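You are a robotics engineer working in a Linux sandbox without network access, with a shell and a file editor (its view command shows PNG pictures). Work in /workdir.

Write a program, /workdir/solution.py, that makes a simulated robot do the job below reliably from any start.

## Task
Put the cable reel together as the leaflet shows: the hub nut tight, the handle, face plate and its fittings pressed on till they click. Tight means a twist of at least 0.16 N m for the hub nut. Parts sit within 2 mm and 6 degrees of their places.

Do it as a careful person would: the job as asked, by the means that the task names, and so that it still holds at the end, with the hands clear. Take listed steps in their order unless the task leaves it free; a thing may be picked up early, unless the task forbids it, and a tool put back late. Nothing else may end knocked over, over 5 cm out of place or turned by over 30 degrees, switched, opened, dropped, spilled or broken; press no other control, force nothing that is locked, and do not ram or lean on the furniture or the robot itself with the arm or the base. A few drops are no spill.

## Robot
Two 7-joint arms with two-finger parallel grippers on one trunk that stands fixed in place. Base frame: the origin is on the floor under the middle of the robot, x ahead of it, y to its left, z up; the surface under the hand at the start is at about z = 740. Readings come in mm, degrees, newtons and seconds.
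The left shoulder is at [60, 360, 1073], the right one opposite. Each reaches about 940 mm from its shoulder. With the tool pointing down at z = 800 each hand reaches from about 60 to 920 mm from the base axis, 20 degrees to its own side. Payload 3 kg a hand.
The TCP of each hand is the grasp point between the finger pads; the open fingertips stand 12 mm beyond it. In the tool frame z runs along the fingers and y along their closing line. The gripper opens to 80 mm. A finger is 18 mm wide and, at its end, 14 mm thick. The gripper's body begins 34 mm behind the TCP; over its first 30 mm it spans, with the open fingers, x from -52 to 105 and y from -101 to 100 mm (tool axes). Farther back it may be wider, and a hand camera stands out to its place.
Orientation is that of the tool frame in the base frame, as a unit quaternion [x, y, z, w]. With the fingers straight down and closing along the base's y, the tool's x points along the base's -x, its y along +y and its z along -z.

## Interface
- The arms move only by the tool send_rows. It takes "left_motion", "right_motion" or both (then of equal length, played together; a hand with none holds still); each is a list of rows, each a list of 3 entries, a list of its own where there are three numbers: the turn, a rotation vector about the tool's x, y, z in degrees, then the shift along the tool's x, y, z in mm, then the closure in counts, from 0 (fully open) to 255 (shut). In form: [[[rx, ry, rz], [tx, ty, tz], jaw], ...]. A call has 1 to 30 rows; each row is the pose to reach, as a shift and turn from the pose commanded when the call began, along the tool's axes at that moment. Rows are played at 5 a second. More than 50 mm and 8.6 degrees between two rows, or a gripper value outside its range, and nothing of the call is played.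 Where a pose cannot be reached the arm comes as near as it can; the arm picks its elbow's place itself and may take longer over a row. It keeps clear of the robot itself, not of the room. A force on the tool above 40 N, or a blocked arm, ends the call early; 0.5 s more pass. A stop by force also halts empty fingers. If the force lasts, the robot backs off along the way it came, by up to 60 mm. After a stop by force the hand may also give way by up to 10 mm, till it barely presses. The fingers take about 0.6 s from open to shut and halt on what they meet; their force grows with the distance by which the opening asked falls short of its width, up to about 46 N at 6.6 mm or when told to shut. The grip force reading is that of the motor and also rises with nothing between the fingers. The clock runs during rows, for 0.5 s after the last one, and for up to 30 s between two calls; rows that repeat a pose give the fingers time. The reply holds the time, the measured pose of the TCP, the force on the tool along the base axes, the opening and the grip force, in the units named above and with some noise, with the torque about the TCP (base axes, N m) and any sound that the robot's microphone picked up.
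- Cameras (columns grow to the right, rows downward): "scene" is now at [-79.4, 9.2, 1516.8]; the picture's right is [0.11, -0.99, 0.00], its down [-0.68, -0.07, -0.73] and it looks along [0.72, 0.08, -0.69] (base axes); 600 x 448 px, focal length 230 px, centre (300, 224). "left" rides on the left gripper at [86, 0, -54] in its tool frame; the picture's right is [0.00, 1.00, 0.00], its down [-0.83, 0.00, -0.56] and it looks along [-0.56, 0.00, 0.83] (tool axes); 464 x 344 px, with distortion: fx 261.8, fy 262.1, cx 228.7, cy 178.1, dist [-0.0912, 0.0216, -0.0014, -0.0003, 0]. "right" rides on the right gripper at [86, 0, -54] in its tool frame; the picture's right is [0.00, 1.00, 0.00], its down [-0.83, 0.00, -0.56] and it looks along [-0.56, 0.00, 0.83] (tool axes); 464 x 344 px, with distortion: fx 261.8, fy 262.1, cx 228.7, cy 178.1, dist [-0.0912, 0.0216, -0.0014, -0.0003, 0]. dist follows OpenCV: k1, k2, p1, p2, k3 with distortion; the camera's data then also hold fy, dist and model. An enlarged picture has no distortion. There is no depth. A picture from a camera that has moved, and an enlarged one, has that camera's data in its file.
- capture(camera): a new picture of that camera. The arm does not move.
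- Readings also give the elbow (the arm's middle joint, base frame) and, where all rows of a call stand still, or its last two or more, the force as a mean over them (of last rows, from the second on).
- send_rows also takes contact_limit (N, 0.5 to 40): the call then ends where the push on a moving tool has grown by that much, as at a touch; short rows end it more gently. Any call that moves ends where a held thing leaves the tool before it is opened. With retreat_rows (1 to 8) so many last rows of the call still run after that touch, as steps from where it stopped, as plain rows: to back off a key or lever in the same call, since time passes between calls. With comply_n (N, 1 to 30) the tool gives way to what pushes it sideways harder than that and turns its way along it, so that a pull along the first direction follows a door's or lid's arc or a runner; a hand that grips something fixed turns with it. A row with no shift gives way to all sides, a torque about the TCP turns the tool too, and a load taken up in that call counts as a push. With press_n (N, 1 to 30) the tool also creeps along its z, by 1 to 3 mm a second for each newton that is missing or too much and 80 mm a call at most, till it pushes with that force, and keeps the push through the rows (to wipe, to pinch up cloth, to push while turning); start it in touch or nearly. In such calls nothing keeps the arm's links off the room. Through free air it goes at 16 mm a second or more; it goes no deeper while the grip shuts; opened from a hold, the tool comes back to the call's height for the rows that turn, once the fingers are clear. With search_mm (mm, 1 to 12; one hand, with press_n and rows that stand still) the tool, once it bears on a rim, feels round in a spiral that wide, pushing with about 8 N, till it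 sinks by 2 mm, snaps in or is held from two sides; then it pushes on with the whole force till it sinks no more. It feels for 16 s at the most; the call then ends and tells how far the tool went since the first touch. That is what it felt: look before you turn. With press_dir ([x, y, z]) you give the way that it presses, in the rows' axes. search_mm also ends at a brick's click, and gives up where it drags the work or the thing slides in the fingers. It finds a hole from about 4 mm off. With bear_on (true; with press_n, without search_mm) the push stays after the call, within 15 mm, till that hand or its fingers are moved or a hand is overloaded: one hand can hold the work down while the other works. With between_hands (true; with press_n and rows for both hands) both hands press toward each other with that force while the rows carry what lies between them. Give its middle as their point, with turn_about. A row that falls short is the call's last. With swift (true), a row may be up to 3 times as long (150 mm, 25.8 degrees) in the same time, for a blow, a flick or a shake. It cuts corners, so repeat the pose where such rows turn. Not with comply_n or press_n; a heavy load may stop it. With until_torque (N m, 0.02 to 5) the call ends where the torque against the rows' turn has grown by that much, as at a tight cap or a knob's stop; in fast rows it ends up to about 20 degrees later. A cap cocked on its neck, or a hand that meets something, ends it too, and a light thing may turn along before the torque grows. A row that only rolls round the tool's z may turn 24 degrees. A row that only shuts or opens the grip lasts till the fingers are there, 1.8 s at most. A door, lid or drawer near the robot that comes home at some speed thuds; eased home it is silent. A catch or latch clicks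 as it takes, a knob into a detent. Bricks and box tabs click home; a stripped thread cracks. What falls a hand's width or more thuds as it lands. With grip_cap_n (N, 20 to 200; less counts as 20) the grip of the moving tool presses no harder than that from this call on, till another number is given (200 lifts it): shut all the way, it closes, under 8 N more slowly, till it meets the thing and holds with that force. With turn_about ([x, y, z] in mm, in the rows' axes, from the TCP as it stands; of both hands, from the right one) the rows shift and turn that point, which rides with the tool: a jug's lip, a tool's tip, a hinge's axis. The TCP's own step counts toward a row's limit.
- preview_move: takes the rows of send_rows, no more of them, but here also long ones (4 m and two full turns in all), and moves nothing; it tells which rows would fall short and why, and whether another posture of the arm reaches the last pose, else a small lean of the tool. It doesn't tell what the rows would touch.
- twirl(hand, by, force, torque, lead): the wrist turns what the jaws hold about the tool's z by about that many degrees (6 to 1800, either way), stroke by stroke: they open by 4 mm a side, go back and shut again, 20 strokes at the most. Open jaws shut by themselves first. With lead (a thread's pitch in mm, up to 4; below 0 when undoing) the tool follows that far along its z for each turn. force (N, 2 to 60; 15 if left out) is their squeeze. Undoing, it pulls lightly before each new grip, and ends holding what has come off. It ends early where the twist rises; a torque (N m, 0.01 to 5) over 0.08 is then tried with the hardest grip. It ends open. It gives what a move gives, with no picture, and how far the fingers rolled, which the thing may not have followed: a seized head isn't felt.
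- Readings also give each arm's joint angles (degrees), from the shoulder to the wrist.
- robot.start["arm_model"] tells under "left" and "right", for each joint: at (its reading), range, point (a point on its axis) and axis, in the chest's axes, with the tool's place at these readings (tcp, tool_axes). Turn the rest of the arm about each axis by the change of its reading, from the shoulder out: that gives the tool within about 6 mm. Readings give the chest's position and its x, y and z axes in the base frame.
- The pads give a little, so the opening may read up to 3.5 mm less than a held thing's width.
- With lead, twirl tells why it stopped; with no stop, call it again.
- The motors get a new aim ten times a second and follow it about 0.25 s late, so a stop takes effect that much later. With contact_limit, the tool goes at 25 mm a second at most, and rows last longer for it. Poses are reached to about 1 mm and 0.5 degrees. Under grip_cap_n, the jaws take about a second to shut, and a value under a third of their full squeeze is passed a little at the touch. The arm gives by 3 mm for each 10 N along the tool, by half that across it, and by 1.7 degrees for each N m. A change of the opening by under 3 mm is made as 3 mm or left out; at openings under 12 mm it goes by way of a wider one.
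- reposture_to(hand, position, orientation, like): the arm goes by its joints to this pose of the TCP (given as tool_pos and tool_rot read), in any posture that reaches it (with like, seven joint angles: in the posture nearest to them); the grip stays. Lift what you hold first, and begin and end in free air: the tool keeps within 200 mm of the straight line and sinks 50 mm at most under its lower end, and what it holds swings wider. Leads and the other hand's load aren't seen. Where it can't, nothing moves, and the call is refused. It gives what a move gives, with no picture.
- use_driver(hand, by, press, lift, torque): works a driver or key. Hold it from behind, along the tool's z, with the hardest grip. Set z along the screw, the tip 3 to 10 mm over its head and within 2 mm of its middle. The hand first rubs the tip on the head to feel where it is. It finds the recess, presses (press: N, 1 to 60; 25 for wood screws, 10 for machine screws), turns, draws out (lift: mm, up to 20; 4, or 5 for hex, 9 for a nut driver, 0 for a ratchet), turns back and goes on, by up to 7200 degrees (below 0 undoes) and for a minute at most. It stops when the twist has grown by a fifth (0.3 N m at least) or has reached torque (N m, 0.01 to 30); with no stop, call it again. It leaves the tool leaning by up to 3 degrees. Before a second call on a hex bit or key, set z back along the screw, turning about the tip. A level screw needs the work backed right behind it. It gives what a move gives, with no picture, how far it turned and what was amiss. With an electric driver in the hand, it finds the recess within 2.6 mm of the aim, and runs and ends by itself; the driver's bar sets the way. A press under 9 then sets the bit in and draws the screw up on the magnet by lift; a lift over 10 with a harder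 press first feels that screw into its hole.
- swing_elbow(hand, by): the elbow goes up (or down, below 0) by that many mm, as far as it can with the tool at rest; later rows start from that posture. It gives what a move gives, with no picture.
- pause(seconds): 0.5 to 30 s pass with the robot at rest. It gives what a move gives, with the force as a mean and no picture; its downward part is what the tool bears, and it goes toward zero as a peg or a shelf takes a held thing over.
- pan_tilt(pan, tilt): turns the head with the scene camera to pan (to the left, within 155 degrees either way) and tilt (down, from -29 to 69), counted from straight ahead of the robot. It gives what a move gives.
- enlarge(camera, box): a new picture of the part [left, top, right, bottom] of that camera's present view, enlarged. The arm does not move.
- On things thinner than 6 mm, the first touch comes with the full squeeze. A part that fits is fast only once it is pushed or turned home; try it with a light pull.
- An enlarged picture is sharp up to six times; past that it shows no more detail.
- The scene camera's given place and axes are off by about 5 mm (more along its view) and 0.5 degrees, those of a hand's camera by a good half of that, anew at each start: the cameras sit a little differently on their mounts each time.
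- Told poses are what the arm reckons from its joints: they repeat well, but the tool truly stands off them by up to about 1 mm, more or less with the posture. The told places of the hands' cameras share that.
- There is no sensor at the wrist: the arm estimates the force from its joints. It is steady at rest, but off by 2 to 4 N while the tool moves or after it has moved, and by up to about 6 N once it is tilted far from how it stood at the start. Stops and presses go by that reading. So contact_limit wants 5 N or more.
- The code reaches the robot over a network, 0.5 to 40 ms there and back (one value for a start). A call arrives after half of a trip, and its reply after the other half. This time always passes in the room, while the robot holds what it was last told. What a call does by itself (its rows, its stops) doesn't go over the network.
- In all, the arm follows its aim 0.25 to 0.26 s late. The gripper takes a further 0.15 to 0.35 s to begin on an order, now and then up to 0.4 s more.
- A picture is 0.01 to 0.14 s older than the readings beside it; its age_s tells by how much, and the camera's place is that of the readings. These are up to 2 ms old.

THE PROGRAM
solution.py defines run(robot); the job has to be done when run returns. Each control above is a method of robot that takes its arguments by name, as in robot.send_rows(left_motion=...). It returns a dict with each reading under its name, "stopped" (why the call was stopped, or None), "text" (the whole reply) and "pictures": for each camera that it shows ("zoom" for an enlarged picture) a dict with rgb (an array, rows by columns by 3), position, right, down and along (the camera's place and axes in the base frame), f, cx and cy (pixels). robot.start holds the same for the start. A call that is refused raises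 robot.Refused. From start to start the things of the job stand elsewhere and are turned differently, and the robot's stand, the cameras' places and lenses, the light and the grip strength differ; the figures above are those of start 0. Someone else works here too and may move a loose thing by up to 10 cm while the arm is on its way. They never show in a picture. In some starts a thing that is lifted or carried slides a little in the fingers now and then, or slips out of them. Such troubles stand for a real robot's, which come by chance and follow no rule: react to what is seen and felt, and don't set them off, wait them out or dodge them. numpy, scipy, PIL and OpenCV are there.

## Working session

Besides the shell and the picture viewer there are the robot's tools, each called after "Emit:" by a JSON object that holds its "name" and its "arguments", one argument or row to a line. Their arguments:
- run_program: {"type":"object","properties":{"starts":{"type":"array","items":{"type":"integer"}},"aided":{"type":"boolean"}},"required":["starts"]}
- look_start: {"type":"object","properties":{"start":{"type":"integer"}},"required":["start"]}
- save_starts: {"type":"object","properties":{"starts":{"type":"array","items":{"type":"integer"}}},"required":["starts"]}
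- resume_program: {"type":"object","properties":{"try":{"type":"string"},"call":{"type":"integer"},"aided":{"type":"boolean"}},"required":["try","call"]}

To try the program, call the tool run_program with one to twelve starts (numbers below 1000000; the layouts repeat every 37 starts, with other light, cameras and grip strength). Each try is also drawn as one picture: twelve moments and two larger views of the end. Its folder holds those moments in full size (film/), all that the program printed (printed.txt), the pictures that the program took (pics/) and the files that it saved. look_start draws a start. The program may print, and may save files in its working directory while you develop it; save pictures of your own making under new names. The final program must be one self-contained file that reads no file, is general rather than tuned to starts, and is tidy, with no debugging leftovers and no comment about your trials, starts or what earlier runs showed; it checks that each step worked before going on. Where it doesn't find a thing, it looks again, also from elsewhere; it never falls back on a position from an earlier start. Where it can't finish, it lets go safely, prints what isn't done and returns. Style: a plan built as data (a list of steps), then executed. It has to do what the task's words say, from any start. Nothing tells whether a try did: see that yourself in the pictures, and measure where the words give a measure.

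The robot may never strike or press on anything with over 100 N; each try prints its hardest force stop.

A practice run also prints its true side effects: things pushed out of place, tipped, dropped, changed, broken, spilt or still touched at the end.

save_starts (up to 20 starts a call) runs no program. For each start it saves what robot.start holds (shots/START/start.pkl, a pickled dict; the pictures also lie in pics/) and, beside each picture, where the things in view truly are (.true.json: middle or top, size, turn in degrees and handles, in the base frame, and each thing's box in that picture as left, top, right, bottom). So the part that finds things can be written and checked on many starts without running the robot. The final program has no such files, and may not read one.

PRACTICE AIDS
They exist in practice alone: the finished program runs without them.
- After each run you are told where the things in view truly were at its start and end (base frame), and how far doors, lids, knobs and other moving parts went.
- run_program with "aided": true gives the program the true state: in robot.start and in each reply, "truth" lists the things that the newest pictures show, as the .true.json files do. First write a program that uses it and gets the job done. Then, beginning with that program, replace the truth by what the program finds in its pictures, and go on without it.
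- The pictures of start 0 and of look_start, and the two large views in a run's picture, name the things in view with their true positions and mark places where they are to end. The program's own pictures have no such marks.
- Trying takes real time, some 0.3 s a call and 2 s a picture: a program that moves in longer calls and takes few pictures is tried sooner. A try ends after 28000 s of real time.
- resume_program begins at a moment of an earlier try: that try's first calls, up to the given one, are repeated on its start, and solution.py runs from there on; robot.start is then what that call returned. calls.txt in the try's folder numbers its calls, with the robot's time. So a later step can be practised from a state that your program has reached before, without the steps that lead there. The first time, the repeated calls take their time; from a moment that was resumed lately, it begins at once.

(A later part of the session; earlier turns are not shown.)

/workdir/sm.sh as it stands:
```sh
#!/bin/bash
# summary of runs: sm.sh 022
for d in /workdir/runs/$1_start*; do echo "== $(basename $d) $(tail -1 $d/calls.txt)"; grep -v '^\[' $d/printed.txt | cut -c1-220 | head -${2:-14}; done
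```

Emit:
{"name": "run_program", "arguments": {
  "starts": [1,2,4,5,6,7]
}}

```text
start 1: the program ran to its end; ended at 1914 s after 599 calls; force stops 0; side effects: none; picture: runs/023_start1/film.png
truly, at the start (base frame, mm): reel shell middle [686.0, 153.0, 775.0], turned -164.0 degrees; lead guide middle [485.0, 285.0, 770.0], turned -90.0 degrees; nylon washer middle [426.0, 228.0, 753.0], turned 28.0 degrees; nylon washer middle [433.0, 89.0, 753.0], turned 39.0 degrees; winding drum middle [697.0, 397.0, 768.0], turned 3.0 degrees; carrying handle middle [444.0, 438.0, 758.0], turned -107.0 degrees; hub nut middle [413.0, -8.0, 753.0], turned -24.0 degrees; face plate middle [660.0, -180.0, 762.0], turned -90.0 degrees; socket module middle [489.0, -96.0, 761.0], turned 44.0 degrees; reset cap middle [541.0, -185.0, 754.0], turned -63.0 degrees; pilot lens middle [470.0, -246.0, 754.0], turned 167.0 degrees; winding peg middle [411.0, -101.0, 747.0], turned 168.0 degrees; winding peg middle [592.0, -299.0, 756.0], turned 30.0 degrees; winding peg middle [487.0, -305.0, 756.0], turned 163.0 degrees; grey work board middle [600.0, 70.0, 744.0], turned -90.0 degrees; lifeboat middle [575.0, -480.0, 746.0], turned -90.0 degrees
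truly, at the end (base frame, mm): reel shell middle [643.0, 95.0, 775.0], turned -169.0 degrees; lead guide middle [557.0, 69.0, 779.0], turned -169.0 degrees; nylon washer middle [644.0, 86.0, 779.0], turned 31.0 degrees; winding drum middle [644.0, 86.0, 785.0], turned 2.0 degrees; carrying handle middle [621.0, 207.0, 775.0], turned -169.0 degrees; hub nut middle [645.0, 86.0, 791.0], turned 101.0 degrees; face plate middle [660.0, -180.0, 762.0], turned -90.0 degrees; socket module middle [489.0, -96.0, 761.0], turned 44.0 degrees; reset cap middle [541.0, -185.0, 754.0], turned -63.0 degrees; pilot lens middle [470.0, -246.0, 754.0], turned 167.0 degrees; winding peg middle [411.0, -101.0, 747.0], turned 168.0 degrees; winding peg middle [591.0, -297.0, 756.0], turned 116.0 degrees; winding peg middle [487.0, -303.0, 756.0], turned 106.0 degrees; lifeboat middle [575.0, -480.0, 746.0], turned -90.0 degrees; lifeboat middle [575.0, -550.0, 746.0], turned -90.0 degrees; radar mast middle [575.0, -620.0, 758.0], turned -90.0 degrees
  0.  0.8] v058
[558 t1698]   see reel shell  0.58/675 [-0.1 -0.2  0.2] [-0.  -0.  -0.3] v059
[560 t1714]     twirl l {'by': 360} the twist at the wrist rose to the torque asked for  [644.2  86.3 805.9] F [ 2.8 -1.3  0.8] Mz 0.3 gap 46.8
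[562 t1728]     twirl l {'by': 360} the twist at the wrist rose to the torque asked for  [644.5  86.9 806. ] F [ 2.  -1.1  0.8] Mz 0.15 gap 46.8
[566 t1744]     twirl l {'by': 360} the twist at the wrist rose to the torque asked for  [644.3  87.3 805. ] F [ 2.3 -3.  -1. ] Mz 0.19 gap 46.8
[568 t1758]     twirl l {'by': 360} the twist at the wrist rose to the torque asked for  [644.3  86.4 805.2] F [-1.  -0.2  0.5] Mz 0.07 gap 48.0
[570 t1772]     twirl l {'by': 360} the twist at the wrist rose to the torque asked for  [644.4  86.6 805.2] F [ 2.1 -0.5  1.5] Mz 0.07 gap 46.8
[574 t1788]     twirl l {'by': 360} the twist at the wrist rose to the torque asked for  [644.   86.5 805.4] F [2.2 0.3 1.8] Mz -0.09 gap 46.8
[576 t1803]     twirl l {'by': 360} the twist at the wrist rose to the torque asked for  [644.1  86.4 805.4] F [-0.2 -0.6 -0.7] Mz 0.05 gap 48.0
[578 t1817]     twirl l {'by': 360} the twist at the wrist rose to the torque asked for  [644.1  86.3 805.3] F [ 2.  -2.   0.7] Mz 0.04 gap 48.0
[582 t1833]     twirl l {'by': 360} the twist at the wrist rose to the torque asked for  [644.4  87.3 805.3] F [ 0.8 -0.7  0.5] Mz 0.06 gap 46.8
[585 t1848]     twirl l {'by': 360} the twist at the wrist rose to the torque asked for  [644.3  86.1 805.5] F [ 0.7 -0.3 -0.3] Mz 0.04 gap 48.0
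[588 t1864]     twirl l {'by': 360} the twist at the wrist rose to the torque asked for  [644.1  86.4 805.3] F [-0.7 -0.5 -1.3] Mz -0.02 gap 48.0
[590 t1878]     twirl l {'by': 360} the twist at the wrist rose to the torque asked for  [644.2  86.6 805.3] F [-0.9 -2.3 -0.5] Mz 0.17 gap 46.8
[594 t1893]     twirl l {'by': 360} the twist at the wrist rose to the torque asked for  [644.4  86.5 805.1] F [ 1.  -1.9 -1.2] Mz -0.06 gap 46.8
[596 t1908]     twirl l {'by': 360} the twist at the wrist rose to the torque asked for  [644.3  86.5 805.3] F [ 0.4 -1.3 -0.3] Mz 0.02 gap 48.0
tighten the hub nut: the hub nut doesn't run down
[596 t1908] STEP take the hands away cpu 97
Not done: tighten the hub nut; bring the shell within reach; fit the face plate; fit the socket module; fit the reset cap; fit the pilot lens; fit the winding peg; fit the winding peg; fit the winding peg; turn the face plate's label toward the handle; make sure that all clips hold

start 2: the program ran to its end; ended at 1492 s after 826 calls; force stops 0; side effects: none; picture: runs/023_start2/film.png
truly, at the start (base frame, mm): reel shell middle [800.0, 120.0, 775.0], turned -90.0 degrees; lead guide middle [609.0, 254.0, 770.0], turned 21.0 degrees; nylon washer middle [567.0, 417.0, 752.0], turned 177.0 degrees; nylon washer middle [615.0, 200.0, 753.0], turned -90.0 degrees; winding drum middle [884.0, 397.0, 768.0], turned 107.0 degrees; carrying handle middle [625.0, 498.0, 758.0], turned -5.0 degrees; hub nut middle [614.0, 22.0, 756.0], turned -111.0 degrees; face plate middle [836.0, -99.0, 762.0], turned 87.0 degrees; socket module middle [592.0, 128.0, 761.0], turned -62.0 degrees; reset cap middle [686.0, -72.0, 754.0], turned -141.0 degrees; pilot lens middle [661.0,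 -262.0, 754.0], turned 42.0 degrees; winding peg middle [616.0, -68.0, 756.0], turned -71.0 degrees; winding peg middle [692.0, -146.0, 756.0], turned 1.0 degrees; winding peg middle [591.0, -230.0, 756.0], turned 6.0 degrees; grey work board middle [750.0, 120.0, 744.0], turned -90.0 degrees; lifeboat middle [725.0, -430.0, 746.0], turned -90.0 degrees
truly, at the end (base frame, mm): reel shell middle [646.0, 283.0, 775.0], turned 122.0 degrees; lead guide middle [591.0, 354.0, 779.0], turned -58.0 degrees; nylon washer middle [638.0, 278.0, 779.0], turned -4.0 degrees; nylon washer middle [638.0, 278.0, 762.0], turned 134.0 degrees; winding drum middle [638.0, 278.0, 785.0], turned -74.0 degrees; carrying handle middle [742.0, 343.0, 775.0], turned 122.0 degrees; hub nut middle [638.0, 278.0, 791.0], turned 146.0 degrees; face plate middle [638.0, 278.0, 810.0], turned 133.0 degrees; socket module middle [638.0, 278.0, 818.0], turned 133.0 degrees; reset cap middle [655.0, 226.0, 820.0], turned -166.0 degrees; winding peg middle [618.0, -68.0, 756.0], turned -23.0 degrees; winding peg middle [568.0, 228.0, 827.0], turned -112.0 degrees; winding peg middle [701.0, -87.0, 761.0], turned 95.0 degrees; lifeboat middle [725.0, -500.0, 746.0], turned -90.0 degrees; lifeboat middle [725.0, -430.0, 746.0], turned -90.0 degrees
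right price 0.7 last True width 14.0 lean 10 10 [700.5 -88.5 761.5] [583.4 228.2 814.1]
[726 t1326]   see winding peg  0.87/183 [-0.4 -0.5 -0.3] [ 0.  -0.   2.3] v101
[730 t1332]   grip 12.9 [ 0.  -0.5  2.3]
[735 t1339]   see winding peg held 0.57/101 [-0.1  0.   0.2] [0.1 0.3 0. ] v102
[737 t1340]   see face plate  0.69/522 [ 0.1 -0.1  0.3] [ 0.1 -0.   0.2] v103
fit the winding peg: the right hand falls short of its aim
[745 t1353]   see winding peg held 0.85/101 [ 0. -0.  0.] [-0.1 -0.3  0. ] v104
[746 t1355]   release winding peg [701.4 -87.7 761.7] [ 0.6 -1.3  2.2]
[754 t1371]   see face plate  0.72/729 [ 0.1  0.1 -0.3] [-0.1 -0.  -0.2] v105
[761 t1383]   search winding peg 0.79 [701.5 -87.4 760.7] tilt 0 head 79 yaw 4 ['v106', 'v107']
[761 t1383]   inspected winding peg True [701.4 -87.7 761.5] [701.5 -87.4 761.5] tilt 0
[761 t1383]  take winding peg right price 0.7 last True width 14.0 lean 10 10 [701.5 -87.4 761.5] [583.6 228.2 814. ]
[764 t1390]   see winding peg  0.81/185 [-0.2  0.  -0.2] [-0.  -0.   3.4] v108
[768 t1396]   grip 12.9 [0.8 1.  2.8]
[773 t1403]   see winding peg held 0.57/101 [-0.  -0.1 -0. ] [-0.1 -0.1 -0. ] v109
[775 t1404]   see face plate  0.69/516 [-0.  -0.2  0.2] [ 0.  -0.1  0.1] v110
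fit the winding peg: the right hand falls short of its aim
[783 t1417]   see winding peg held 0.84/101 [ 0.  0. -0.] [0.  0.1 0. ] v111
[784 t1419]   release winding peg [701.3 -88.  762.1] [-0.6  0.9  2. ]
[792 t1434]   see face plate  0.72/727 [ 0.1  0.1 -0.3] [-0.1  0.  -0.1] v112
[799 t1447]   search winding peg 0.80 [701.5 -87.5 761. ] tilt 0 head -57 yaw -5 ['v113', 'v114']
[799 t1447]   inspected winding peg True [701.4 -87.5 761.5] [701.5 -87.5 761.5] tilt 0
[799 t1447]  take winding peg right price 0.7 last True width 14.0 lean 10 10 [701.5 -87.5 761.5] [583.6 228.1 813.9]
[802 t1453]   see winding peg  0.82/184 [-0.5  0.4 -0.2] [ 0.  -0.   5.1] v115
[806 t1459]   grip 12.9 [0.6 0.2 1.9]
[811 t1467]   see winding peg held 0.58/104 [0.1 0.2 0. ] [0.4 0.4 0. ] v116
[813 t1468]   see face plate  0.70/526 [0.2 0.1 0.3] [ 0.1 -0.   0. ] v117
fit the winding peg: the right hand falls short of its aim
[815 t1472] STEP take the hands away cpu 130
[821 t1481]   see winding peg held 0.84/103 [ 0.1 -0.  -0. ] [-0.3 -0.4  0. ] v118
[822 t1483]   release winding peg [701.1 -87.4 761.6] [-0.1  1.1  1.1]
Not done: fit the winding peg; fit the winding peg; fit the winding peg; turn the face plate's label toward the handle; make sure that all clips hold

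start 4: the program ran to its end; ended at 1838 s after 507 calls; force stops 0; side effects: none; picture: runs/023_start4/film.png
truly, at the start (base frame, mm): reel shell middle [792.0, 104.0, 775.0], turned 5.0 degrees; lead guide middle [528.0, 335.0, 770.0], turned 173.0 degrees; nylon washer middle [524.0, 228.0, 753.0], turned 47.0 degrees; nylon washer middle [591.0, 155.0, 753.0], turned -42.0 degrees; winding drum middle [765.0, 402.0, 768.0], turned -47.0 degrees; carrying handle middle [579.0, 435.0, 758.0], turned -60.0 degrees; hub nut middle [537.0, -6.0, 756.0], turned 36.0 degrees; face plate middle [778.0, -182.0, 762.0], turned 4.0 degrees; socket module middle [578.0, -82.0, 761.0], turned 25.0 degrees; reset cap middle [615.0, -180.0, 754.0], turned -90.0 degrees; pilot lens middle [641.0, -244.0, 754.0], turned 100.0 degrees; winding peg middle [525.0, -283.0, 756.0], turned -98.0 degrees; winding peg middle [567.0, -197.0, 756.0], turned 5.0 degrees; winding peg middle [572.0, -364.0, 747.0], turned 81.0 degrees; grey work board middle [700.0, 70.0, 744.0], turned -90.0 degrees
truly, at the end (base frame, mm): reel shell middle [740.0, 217.0, 775.0], turned -129.0 degrees; lead guide middle [690.0, 142.0, 779.0], turned 51.0 degrees; nylon washer middle [747.0, 211.0, 779.0], turned 23.0 degrees; nylon washer middle [747.0, 211.0, 762.0], turned -117.0 degrees; winding drum middle [748.0, 211.0, 785.0], turned -92.0 degrees; carrying handle middle [652.0, 289.0, 775.0], turned -129.0 degrees; hub nut middle [747.0, 211.0, 791.0], turned 38.0 degrees; face plate middle [778.0, -182.0, 762.0], turned 4.0 degrees; socket module middle [578.0, -82.0, 761.0], turned 25.0 degrees; reset cap middle [615.0, -180.0, 754.0], turned -90.0 degrees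; pilot lens middle [641.0, -244.0, 754.0], turned 100.0 degrees; winding peg middle [527.0, -283.0, 756.0], turned -9.0 degrees; winding peg middle [567.0, -195.0, 756.0], turned 95.0 degrees; winding peg middle [572.0, -364.0, 747.0], turned 81.0 degrees; lifeboat middle [675.0, -480.0, 746.0], turned -90.0 degrees; lifeboat middle [675.0, -550.0, 746.0], turned -90.0 degrees
0.  0.7] v043
[470 t1619]   see reel shell  0.63/667 [0.6 0.2 0.3] [ 0.  -0.  -0.2] v044
[474 t1638]     twirl l {'by': 360} the twist at the wrist rose to the torque asked for  [746.4 211.4 805.2] F [-0.3 -0.3 -0.6] Mz 0.04 gap 46.8
[477 t1653]     twirl l {'by': 360} the twist at the wrist rose to the torque asked for  [746.8 211.1 805.1] F [ 0.6  0.1 -2.4] Mz 0.06 gap 47.8
[479 t1668]     twirl l {'by': 360} the twist at the wrist rose to the torque asked for  [746.8 211.2 804.9] F [-0.9 -1.3 -1.2] Mz 0.0 gap 47.8
[481 t1682]     twirl l {'by': 360} the twist at the wrist rose to the torque asked for  [747.1 210.6 804.8] F [ 0.   0.2 -0.4] Mz 0.01 gap 47.9
[483 t1696]     twirl l {'by': 360} the twist at the wrist rose to the torque asked for  [747.1 210.5 804.7] F [ 0.6 -0.7 -0.2] Mz -0.02 gap 46.8
[485 t1711]     twirl l {'by': 360} the twist at the wrist rose to the torque asked for  [747.1 210.7 804.5] F [ 0.4 -0.6 -2.4] Mz -0.01 gap 47.8
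[487 t1726]     twirl l {'by': 360} the twist at the wrist rose to the torque asked for  [747.1 210.7 804.5] F [-0.7 -1.1 -0.2] Mz 0.01 gap 47.9
[489 t1740]     twirl l {'by': 360} the twist at the wrist rose to the torque asked for  [747.1 211.  804.4] F [ 0.7 -0.7 -0.2] Mz 0.06 gap 47.9
[491 t1755]     twirl l {'by': 360} the twist at the wrist rose to the torque asked for  [746.9 211.  804.4] F [ 0.  -0.6 -0.5] Mz -0.02 gap 47.8
[493 t1770]     twirl l {'by': 360} the twist at the wrist rose to the torque asked for  [746.8 211.1 804.4] F [ 0.8 -1.1 -2.3] Mz 0.04 gap 47.9
[497 t1786]     twirl l {'by': 360} the twist at the wrist rose to the torque asked for  [746.9 209.8 804.4] F [ 0.3 -1.3 -1. ] Mz 0.11 gap 47.8
[501 t1803]     twirl l {'by': 360} the twist at the wrist rose to the torque asked for  [747.  210.6 804.3] F [-0.8 -0.8 -1.7] Mz -0.03 gap 47.8
[503 t1818]     twirl l {'by': 360} the twist at the wrist rose to the torque asked for  [746.9 210.6 803.8] F [-1.3 -0.5 -0.4] Mz 0.04 gap 48.1
[505 t1832]     twirl l {'by': 360} the twist at the wrist rose to the torque asked for  [746.6 210.9 803.4] F [ 0.2  0.3 -1.5] Mz -0.04 gap 48.0
tighten the hub nut: the hub nut doesn't run down
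[505 t1832] STEP take the hands away cpu 73
Not done: tighten the hub nut; bring the shell within reach; fit the face plate; fit the socket module; fit the reset cap; fit the pilot lens; fit the winding peg; fit the winding peg; fit the winding peg; turn the face plate's label toward the handle; make sure that all clips hold

start 5: the program ran to its end; ended at 1138 s after 636 calls; force stops 0; side effects: none; picture: runs/023_start5/film.png
truly, at the start (base frame, mm): reel shell middle [717.0, 230.0, 775.0], turned 95.0 degrees; lead guide middle [506.0, 397.0, 770.0], turned 103.0 degrees; nylon washer middle [523.0, 259.0, 753.0], turned -134.0 degrees; nylon washer middle [533.0, 132.0, 753.0], turned 66.0 degrees; winding drum middle [772.0, 456.0, 768.0], turned -55.0 degrees; carrying handle middle [538.0, 491.0, 758.0], turned 4.0 degrees; hub nut middle [463.0, 113.0, 753.0], turned 113.0 degrees; face plate middle [710.0, -80.0, 762.0], turned -90.0 degrees; socket module middle [534.0, -12.0, 761.0], turned -42.0 degrees; reset cap middle [787.0, 51.0, 754.0], turned -140.0 degrees; pilot lens middle [670.0, -200.0, 754.0], turned 36.0 degrees; winding peg middle [527.0, 65.0, 756.0], turned 11.0 degrees; winding peg middle [592.0, -217.0, 756.0], turned 4.0 degrees; winding peg middle [500.0, -217.0, 756.0], turned -30.0 degrees; lifeboat middle [625.0, -380.0, 746.0], turned -90.0 degrees; grey work board middle [650.0, 170.0, 744.0], turned -90.0 degrees
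truly, at the end (base frame, mm): reel shell middle [656.0, 198.0, 775.0], turned 176.0 degrees; lead guide middle [566.0, 196.0, 779.0], turned 176.0 degrees; nylon washer middle [655.0, 189.0, 762.0], turned -90.0 degrees; nylon washer middle [655.0, 188.0, 779.0], turned 118.0 degrees; winding drum middle [654.0, 188.0, 785.0], turned -28.0 degrees; carrying handle middle [664.0, 311.0, 775.0], turned 176.0 degrees; hub nut middle [655.0, 189.0, 791.0], turned 41.0 degrees; face plate middle [654.0, 188.0, 810.0], turned 176.0 degrees; socket module middle [654.0, 188.0, 818.0], turned 176.0 degrees; reset cap middle [703.0, 163.0, 820.0], turned -165.0 degrees; winding peg middle [594.0, 229.0, 827.0], turned 132.0 degrees; winding peg middle [650.0, 115.0, 827.0], turned -46.0 degrees; radar mast middle [625.0, -520.0, 758.0], turned -90.0 degrees; lifeboat middle [625.0, -450.0, 746.0], turned -90.0 degrees; lifeboat middle [625.0, -380.0, 746.0], turned -90.0 degrees; model hull middle [715.0, -644.0, 802.0], turned -90.0 degrees
64/184 [-0.7  0.2  0.3] [ 0.8 -0.8 -0. ] v068
[543 t996] STEP fit the winding peg cpu 92
[550 t1007]   search winding peg 0.66 [528.7  66.7 755.5] tilt 89 head -49 yaw 48 ['v069', 'v070']
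[550 t1007]   inspected winding peg True [525.8  65.3 756.6] [528.7  66.7 756.5] tilt 90
[550 t1007]  take winding peg left price 52.1 last False width 24.0 lean 10 5 [528.7  66.7 756.5] [603.  -20.  756.9]
[556 t1017]   see winding peg  0.82/129 [-0.4 -0.4 -0.4] [ 0.   0.  -0.2] v071
[559 t1022]   grip 23.5 [-0.6  0.1  0.1]
[566 t1032]   see winding peg held 0.88/89 [-0.2 -0.2 -0.1] [-0.   0.1  0.2] v072
[567 t1034]   release winding peg [590.8 -20.3 756.9] [-1.1  0.8  0.3]
[569 t1037]  take winding peg left price 12.4 last False width 14.0 lean 50 30 [590.6 -19.8 756.5] [551.5 -77.9 751.4]
[573 t1044]   see winding peg  0.74/169 [ 0.5  1.  -0.4] [-0.   0.  -0.1] v073
[576 t1049]   grip 12.6 [ 0.5  1.8 -0.1]
[582 t1058]   see winding peg held 0.96/76 [-0.  -0.1  0.1] [0.1 0.  0. ] v074
[583 t1060]   release winding peg [551.  -79.7 762.5] [-0.8  1.4 -0.7]
[585 t1063]  take winding peg left price 0.0 last True width 14.0 lean 0 0 [551.1 -79.8 761.5] [595.4 233.2 814. ]
[588 t1068]   see winding peg  0.78/185 [-0.1  2.3 -0.2] [-0.  -0.   4.8] v075
[594 t1076]   grip 12.9 [ 0.7  0.  -1.2]
[599 t1083]   see winding peg held 0.70/107 [ 0.5 -0.1 -0.1] [ 0.3  0.3 -0. ] v076
[601 t1084]   see face plate  0.73/442 [ 0.2 -0.2  0.2] [0.  0.  0.2] v077
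[606 t1091]     send_rows l {'contact_limit': 6} stopped in row 5 (left hand): TOUCH  [595.  233.2 838.6] F [-0.5 -0.3 -0.2] Mz -0.15 gap 12.9
[607 t1093]     send_rows l {'press_n': 18}  ['heard: snap'] [594.7 233.1 832.8] F [-1.7 -0.4 16.2] Mz 0.25 gap 12.9
[608 t1095]   release winding peg [ 64.4 -36.9  16.1] [0.9 0.7 4.3]
[613 t1100]   see winding peg  0.77/184 [ 0.  -0.4  0.3] [ 0.1  0.7 -0. ] v078
[613 t1100] STEP turn the face plate's label toward the handle cpu 98
[616 t1104]   see face plate  0.81/626 [ 0.2 -0.3 -0.1] [ 0.1  0.  -0.2] v079
[619 t1110]   see carrying handle  0.67/532 [-0.1  1.1  0. ] [-0.1 -0.3  0.3] v080
[622 t1114]   see socket module  0.84/311 [-0.6  0.4 -0.5] [ 0.  -0.   0.3] v081
[625 t1120]   grip 58.1 [-0.6  0.6  0.1]
[631 t1127]   see face plate  0.81/639 [-0.2  0.2 -0.1] [0.  0.1 0.1] v082
[634 t1133]   see carrying handle  0.66/534 [ 1.   0.5 -0.1] [-0.1 -0.3 -0.3] v083
[634 t1133] STEP make sure that all clips hold cpu 100
[634 t1133] STEP take the hands away cpu 100
The cable reel is put together.

start 6: the program ran to its end; ended at 630 s after 415 calls; force stops 0; side effects: none; picture: runs/023_start6/film.png
truly, at the start (base frame, mm): reel shell middle [709.0, 124.0, 775.0], turned -150.0 degrees; lead guide middle [474.0, 234.0, 770.0], turned -165.0 degrees; nylon washer middle [479.0, 359.0, 753.0], turned 8.0 degrees; nylon washer middle [467.0, 112.0, 752.0], turned 144.0 degrees; winding drum middle [729.0, 400.0, 768.0], turned -27.0 degrees; carrying handle middle [549.0, 454.0, 758.0], turned 127.0 degrees; hub nut middle [463.0, -157.0, 753.0], turned -176.0 degrees; face plate middle [710.0, -180.0, 762.0], turned -90.0 degrees; socket module middle [485.0, -92.0, 761.0], turned -172.0 degrees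; reset cap middle [621.0, -61.0, 754.0], turned 135.0 degrees; pilot lens middle [549.0, -204.0, 754.0], turned -136.0 degrees; winding peg middle [639.0, -320.0, 756.0], turned 107.0 degrees; winding peg middle [517.0, -275.0, 756.0], turned 126.0 degrees; lifeboat middle [625.0, -480.0, 746.0], turned -90.0 degrees; grey work board middle [650.0, 70.0, 744.0], turned -90.0 degrees; cabin block middle [725.0, -485.0, 747.0], turned -90.0 degrees
truly, at the end (base frame, mm): reel shell middle [709.0, 124.0, 775.0], turned -150.0 degrees; lead guide middle [637.0, 70.0, 779.0], turned -150.0 degrees; nylon washer middle [714.0, 115.0, 779.0], turned 103.0 degrees; winding drum middle [715.0, 116.0, 785.0], turned -56.0 degrees; carrying handle middle [652.0, 222.0, 775.0], turned -150.0 degrees; hub nut middle [463.0, -157.0, 753.0], turned -176.0 degrees; face plate middle [710.0, -180.0, 762.0], turned -90.0 degrees; socket module middle [485.0, -92.0, 761.0], turned -172.0 degrees; reset cap middle [621.0, -61.0, 754.0], turned 135.0 degrees; pilot lens middle [549.0, -204.0, 754.0], turned -136.0 degrees; winding peg middle [455.0, 53.0, 747.0], turned -172.0 degrees; winding peg middle [641.0, -319.0, 756.0], turned 39.0 degrees; winding peg middle [518.0, -273.0, 756.0], turned 53.0 degrees; lifeboat middle [625.0, -480.0, 746.0], turned -90.0 degrees; lifeboat middle [625.0, -550.0, 746.0], turned -90.0 degrees; radar mast middle [625.0, -620.0, 758.0], turned -90.0 degrees
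-92 yaw -164 []
[341 t460]   search hub nut 0.34 [ 461.2 -171.1  757.6] tilt 102 head -92 yaw -164 []
[348 t475]   search hub nut 0.27 [ 466.4 -162.2  753.9] tilt 46 head 175 yaw -8 ['v065', 'v066']
[348 t475]   inspected hub nut False [ 461.2 -171.1  757.6] [ 461.2 -171.1  757.6] tilt 102
[348 t475]   search hub nut 0.23 [ 466.6 -151.7  765.5] tilt 92 head 161 yaw -105 []
[348 t475]   search hub nut 0.23 [ 467.6 -152.6  765. ] tilt 95 head 166 yaw -97 []
[348 t475]   search hub nut 0.23 [ 466.6 -151.7  765.5] tilt 92 head 161 yaw -105 []
[348 t475]   search hub nut 0.23 [ 467.6 -152.6  765. ] tilt 95 head 166 yaw -97 []
[348 t475]   search hub nut 0.23 [ 466.6 -151.7  765.5] tilt 92 head 161 yaw -105 []
fit the hub nut: the hub nut isn't to be seen
[355 t510]   see reel shell  0.64/950 [ 0.2  0.1 -0.1] [ 0.1 -0.  -0. ] v077
[363 t515]   search hub nut 0.51 [ 460.3 -157.1  754.3] tilt 8 head -160 yaw 14 []
[369 t526]   search hub nut 0.44 [ 462.6 -157.4  753.3] tilt 40 head 179 yaw 17 ['v079', 'v080']
[369 t526]   inspected hub nut True [ 460.3 -157.1  754.3] [ 462.6 -157.4  753.3] tilt 40
fit the hub nut: there is no way to take the hub nut to its place
[376 t544]   see reel shell  0.64/942 [-0.  -0.2 -0.2] [-0. -0.  0.] v081
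[383 t556]   search hub nut 0.24 [ 467.2 -159.2  754.3] tilt 45 head 175 yaw 16 ['v082', 'v083']
[383 t556]   inspected hub nut True [ 462.6 -157.4  753.3] [ 462.4 -157.   752.8] tilt 40
fit the hub nut: there is no way to take the hub nut to its place
[390 t575]   see reel shell  0.65/940 [0.2 0.6 0.1] [ 0.1 -0.   0.1] v084
[397 t586]   search hub nut 0.24 [ 460.5 -156.3  752.7] tilt 16 head -84 yaw 3 ['v085', 'v086']
[397 t586]   inspected hub nut True [ 462.4 -157.   752.8] [ 462.4 -156.9  752.8] tilt 40
fit the hub nut: there is no way to take the hub nut to its place
[404 t605]   see reel shell  0.64/958 [-0.  -0.4  0.1] [-0.  -0.  -0.1] v087
[411 t617]   search hub nut 0.24 [ 470.3 -163.3  757.9] tilt 45 head 176 yaw 22 ['v088', 'v089']
[411 t617]   inspected hub nut True [ 462.4 -156.9  752.8] [ 462.5 -157.2  752.8] tilt 40
fit the hub nut: there is no way to take the hub nut to its place
[411 t617] STEP take the hands away cpu 147
Not done: fit the hub nut; tighten the hub nut; bring the shell within reach; fit the face plate; fit the socket module; fit the reset cap; fit the pilot lens; fit the winding peg; fit the winding peg; fit the winding peg; turn the face plate's label toward the handle; make sure that all clips hold

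start 7: the program ran to its end; ended at 1397 s after 789 calls; force stops 0; side effects: none; picture: runs/023_start7/film.png
truly, at the start (base frame, mm): reel shell middle [795.0, 87.0, 775.0], turned 97.0 degrees; lead guide middle [587.0, 296.0, 770.0], turned 77.0 degrees; nylon washer middle [524.0, 358.0, 753.0], turned 160.0 degrees; nylon washer middle [576.0, 143.0, 753.0], turned -146.0 degrees; winding drum middle [830.0, 323.0, 768.0], turned -26.0 degrees; carrying handle middle [622.0, 423.0, 758.0], turned 124.0 degrees; hub nut middle [530.0, 52.0, 756.0], turned -154.0 degrees; face plate middle [760.0, -180.0, 762.0], turned -90.0 degrees; socket module middle [582.0, -76.0, 761.0], turned 167.0 degrees; reset cap middle [615.0, -180.0, 754.0], turned -90.0 degrees; pilot lens middle [637.0, -216.0, 754.0], turned 8.0 degrees; winding peg middle [513.0, -195.0, 747.0], turned 180.0 degrees; winding peg middle [585.0, -234.0, 756.0], turned -29.0 degrees; winding peg middle [588.0, -306.0, 756.0], turned -10.0 degrees; grey work board middle [700.0, 70.0, 744.0], turned -90.0 degrees; lifeboat middle [675.0, -480.0, 746.0], turned -90.0 degrees
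truly, at the end (base frame, mm): reel shell middle [640.0, 106.0, 775.0], turned 133.0 degrees; lead guide middle [572.0, 165.0, 779.0], turned 133.0 degrees; nylon washer middle [634.0, 100.0, 779.0], turned 105.0 degrees; nylon washer middle [634.0, 100.0, 762.0], turned -159.0 degrees; winding drum middle [634.0, 99.0, 785.0], turned -33.0 degrees; carrying handle middle [723.0, 184.0, 775.0], turned 133.0 degrees; hub nut middle [633.0, 99.0, 791.0], turned -147.0 degrees; face plate middle [634.0, 99.0, 810.0], turned 134.0 degrees; socket module middle [633.0, 99.0, 818.0], turned 134.0 degrees; lifeboat middle [675.0, -480.0, 746.0], turned -90.0 degrees; lifeboat middle [675.0, -550.0, 746.0], turned -90.0 degrees; radar mast middle [675.0, -620.0, 758.0], turned -90.0 degrees
.1 -149.6  761.5] [ 720.  -151.2  761.5] tilt 180
[704 t1269]  take winding peg right price 55.3 last False width 14.0 lean 50 30 [ 720.  -151.2  761.5] [ 681.5 -151.1  760.3]
[709 t1279]   see winding peg  0.70/230 [ 0.3  0.1 -0.1] [-0.  -0.   1.5] v094
[713 t1285]   grip 12.4 [0.8 2.6 0. ]
[717 t1291]   see winding peg held 0.24/153 [-0.   0.3  0.1] [ 0.2 -0.  -0. ] v095
[718 t1294]   release winding peg [ 681.9 -139.3  758.5] [-0.3  0.2  1.4]
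[720 t1297]  take winding peg right price 9.5 last False width 14.0 lean 50 30 [ 681.9 -139.3  756.5] [ 611.5 -131.4  751.4]
[724 t1303]   see winding peg  0.79/165 [ 0.9 -1.  -0.3] [ 0.  -0.  -0.8] v096
[729 t1310]   grip 12.8 [0.6 2.3 0. ]
[734 t1317]   see winding peg held 0.73/77 [-0.1  0.3  0.3] [-0.4 -0.2  0. ] v097
[735 t1319]   release winding peg [ 612.  -129.6  762.6] [-0.1 -0.1  1.5]
[737 t1322]  take winding peg right price 0.7 last True width 14.0 lean 10 10 [ 611.8 -129.4  761.5] [632.  172.9 814.1]
[740 t1326]   see winding peg  0.73/185 [ 0.1 -2.5 -0.3] [0.  0.  6.2] v098
[745 t1333]   grip 12.9 [-1.7  0.2 -0.3]
[750 t1341]   see winding peg held 0.61/104 [ 0.4  0.4 -0.1] [-0.2 -0.1 -0. ] v099
[752 t1342]   see face plate  0.69/321 [ 0.  -0.7  0.6] [0.  0.1 0.5] v100
[757 t1348]     send_rows r {'contact_limit': 6} stopped in row 5 (right hand): TOUCH  [630.  171.4 838.2] F [-0.8 -0.1  0.5] Mz -0.12 gap 12.9
[758 t1350]     send_rows r {'press_n': 18}  ['heard: snap'] [630.3 171.8 832.9] F [-2.7 -2.2 17.5] Mz -0.16 gap 12.9
[759 t1352]   release winding peg [ 64.5 -36.4  15.8] [-0.4  1.2  3.4]
[764 t1357]   see winding peg  0.63/156 [-0.2 -0.4 -0.9] [ 1.7 -0.5 -0. ] v101
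[764 t1357] STEP turn the face plate's label toward the handle cpu 108
[767 t1361]   see face plate  0.80/551 [-0.3  0.1 -0.6] [0.  0.  0.2] v102
[772 t1372]   see carrying handle  0.71/540 [-0.6  1.4  0.5] [ 0.2 -0.   0. ] v103
[775 t1375]   see socket module  0.84/311 [-0.5  0.7 -0.4] [-0.  -0.1  0.1] v104
[779 t1381]     send_rows l   ['heard: pop'] [632.6  99.4 834.7] F [-0.3  2.9  0.7] Mz 0.06 gap 58.0
[779 t1381]   grip 58.0 [-0.3  2.9  0.7]
[781 t1384]     send_rows l   ['heard: snap'] [632.7  99.5 834.7] F [0.1 0.8 1.5] Mz 0.21 gap 67.0
[785 t1389]   see face plate  0.84/637 [ 0.   0.5 -0.5] [ 0.1  0.  -0.2] v105
[788 t1393]   see carrying handle  0.71/541 [-0.6  0.6  0.8] [ 0.2 -0.  -0.1] v106
[788 t1393] STEP make sure that all clips hold cpu 111
[788 t1393] STEP take the hands away cpu 111
The cable reel is put together.
```

```bash
cd /workdir; ./sm.sh 023
```

```text
== 023_start1 599 1914.3 s reposture_to
fit the winding drum: the winding drum can't be made out in the fingers
tighten the hub nut: the hub nut doesn't run down
tighten the hub nut: the hub nut doesn't run down
tighten the hub nut: the hub nut doesn't run down
tighten the hub nut: the hub nut doesn't run down
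tighten the hub nut: the hub nut doesn't run down
tighten the hub nut: the hub nut doesn't run down
Not done: tighten the hub nut; bring the shell within reach; fit the face plate; fit the socket module; fit the reset cap; fit the pilot lens; fit the winding peg; fit the winding peg; fit the winding peg; turn the face 
== 023_start2 826 1491.8 s reposture_to
fit the winding peg: the winding peg doesn't sit in its place
fit the winding peg: the right hand falls short of its aim
fit the winding peg: the right hand falls short of its aim
fit the winding peg: the right hand falls short of its aim
fit the winding peg: the right hand falls short of its aim
fit the winding peg: the right hand falls short of its aim
Not done: fit the winding peg; fit the winding peg; fit the winding peg; turn the face plate's label toward the handle; make sure that all clips hold
== 023_start4 507 1838.4 s send_rows
tighten the hub nut: the hub nut doesn't run down
tighten the hub nut: the hub nut doesn't run down
tighten the hub nut: the hub nut doesn't run down
tighten the hub nut: the hub nut doesn't run down
tighten the hub nut: the hub nut doesn't run down
tighten the hub nut: the hub nut doesn't run down
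Not done: tighten the hub nut; bring the shell within reach; fit the face plate; fit the socket module; fit the reset cap; fit the pilot lens; fit the winding peg; fit the winding peg; fit the winding peg; turn the face 
== 023_start5 636 1138.3 s reposture_to
The cable reel is put together.
== 023_start6 415 630.5 s reposture_to
fit the hub nut: the hub nut isn't to be seen
fit the hub nut: the hub nut isn't to be seen
fit the hub nut: there is no way to take the hub nut to its place
fit the hub nut: there is no way to take the hub nut to its place
fit the hub nut: there is no way to take the hub nut to its place
fit the hub nut: there is no way to take the hub nut to its place
Not done: fit the hub nut; tighten the hub nut; bring the shell within reach; fit the face plate; fit the socket module; fit the reset cap; fit the pilot lens; fit the winding peg; fit the winding peg; fit the winding pe
== 023_start7 789 1396.7 s send_rows
fit the winding peg: the winding peg doesn't go into its place
The cable reel is put together.
```

```bash
cd /workdir && wc -l src/*.py dev.py && ls runs | tail -20 && cat sm.sh
```

```text
   117 src/a_geo.py
   167 src/b_shapes.py
    89 src/c_parts.py
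   147 src/d_vision.py
   201 src/e_arm.py
   128 src/f_kinds.py
   132 src/g_world.py
   230 src/h_search.py
   231 src/i_planner.py
    75 src/j_mover.py
   205 src/k_eyes.py
   377 src/l_skills.py
    61 src/m_plan.py
    82 dev.py
  2242 total
018_start10
018_start12
018_start13
018_start15
018_start17
018_start19
018_start8
019_start11
020_start11
021_start11
022_start0
022_start1
022_start2
022_start3
023_start1
023_start2
023_start4
023_start5
023_start6
023_start7
#!/bin/bash
# summary of runs: sm.sh 022
for d in /workdir/runs/$1_start*; do echo "== $(basename $d) $(tail -1 $d/calls.txt)"; grep -v '^\[' $d/printed.txt | cut -c1-220 | head -${2:-14}; done
```

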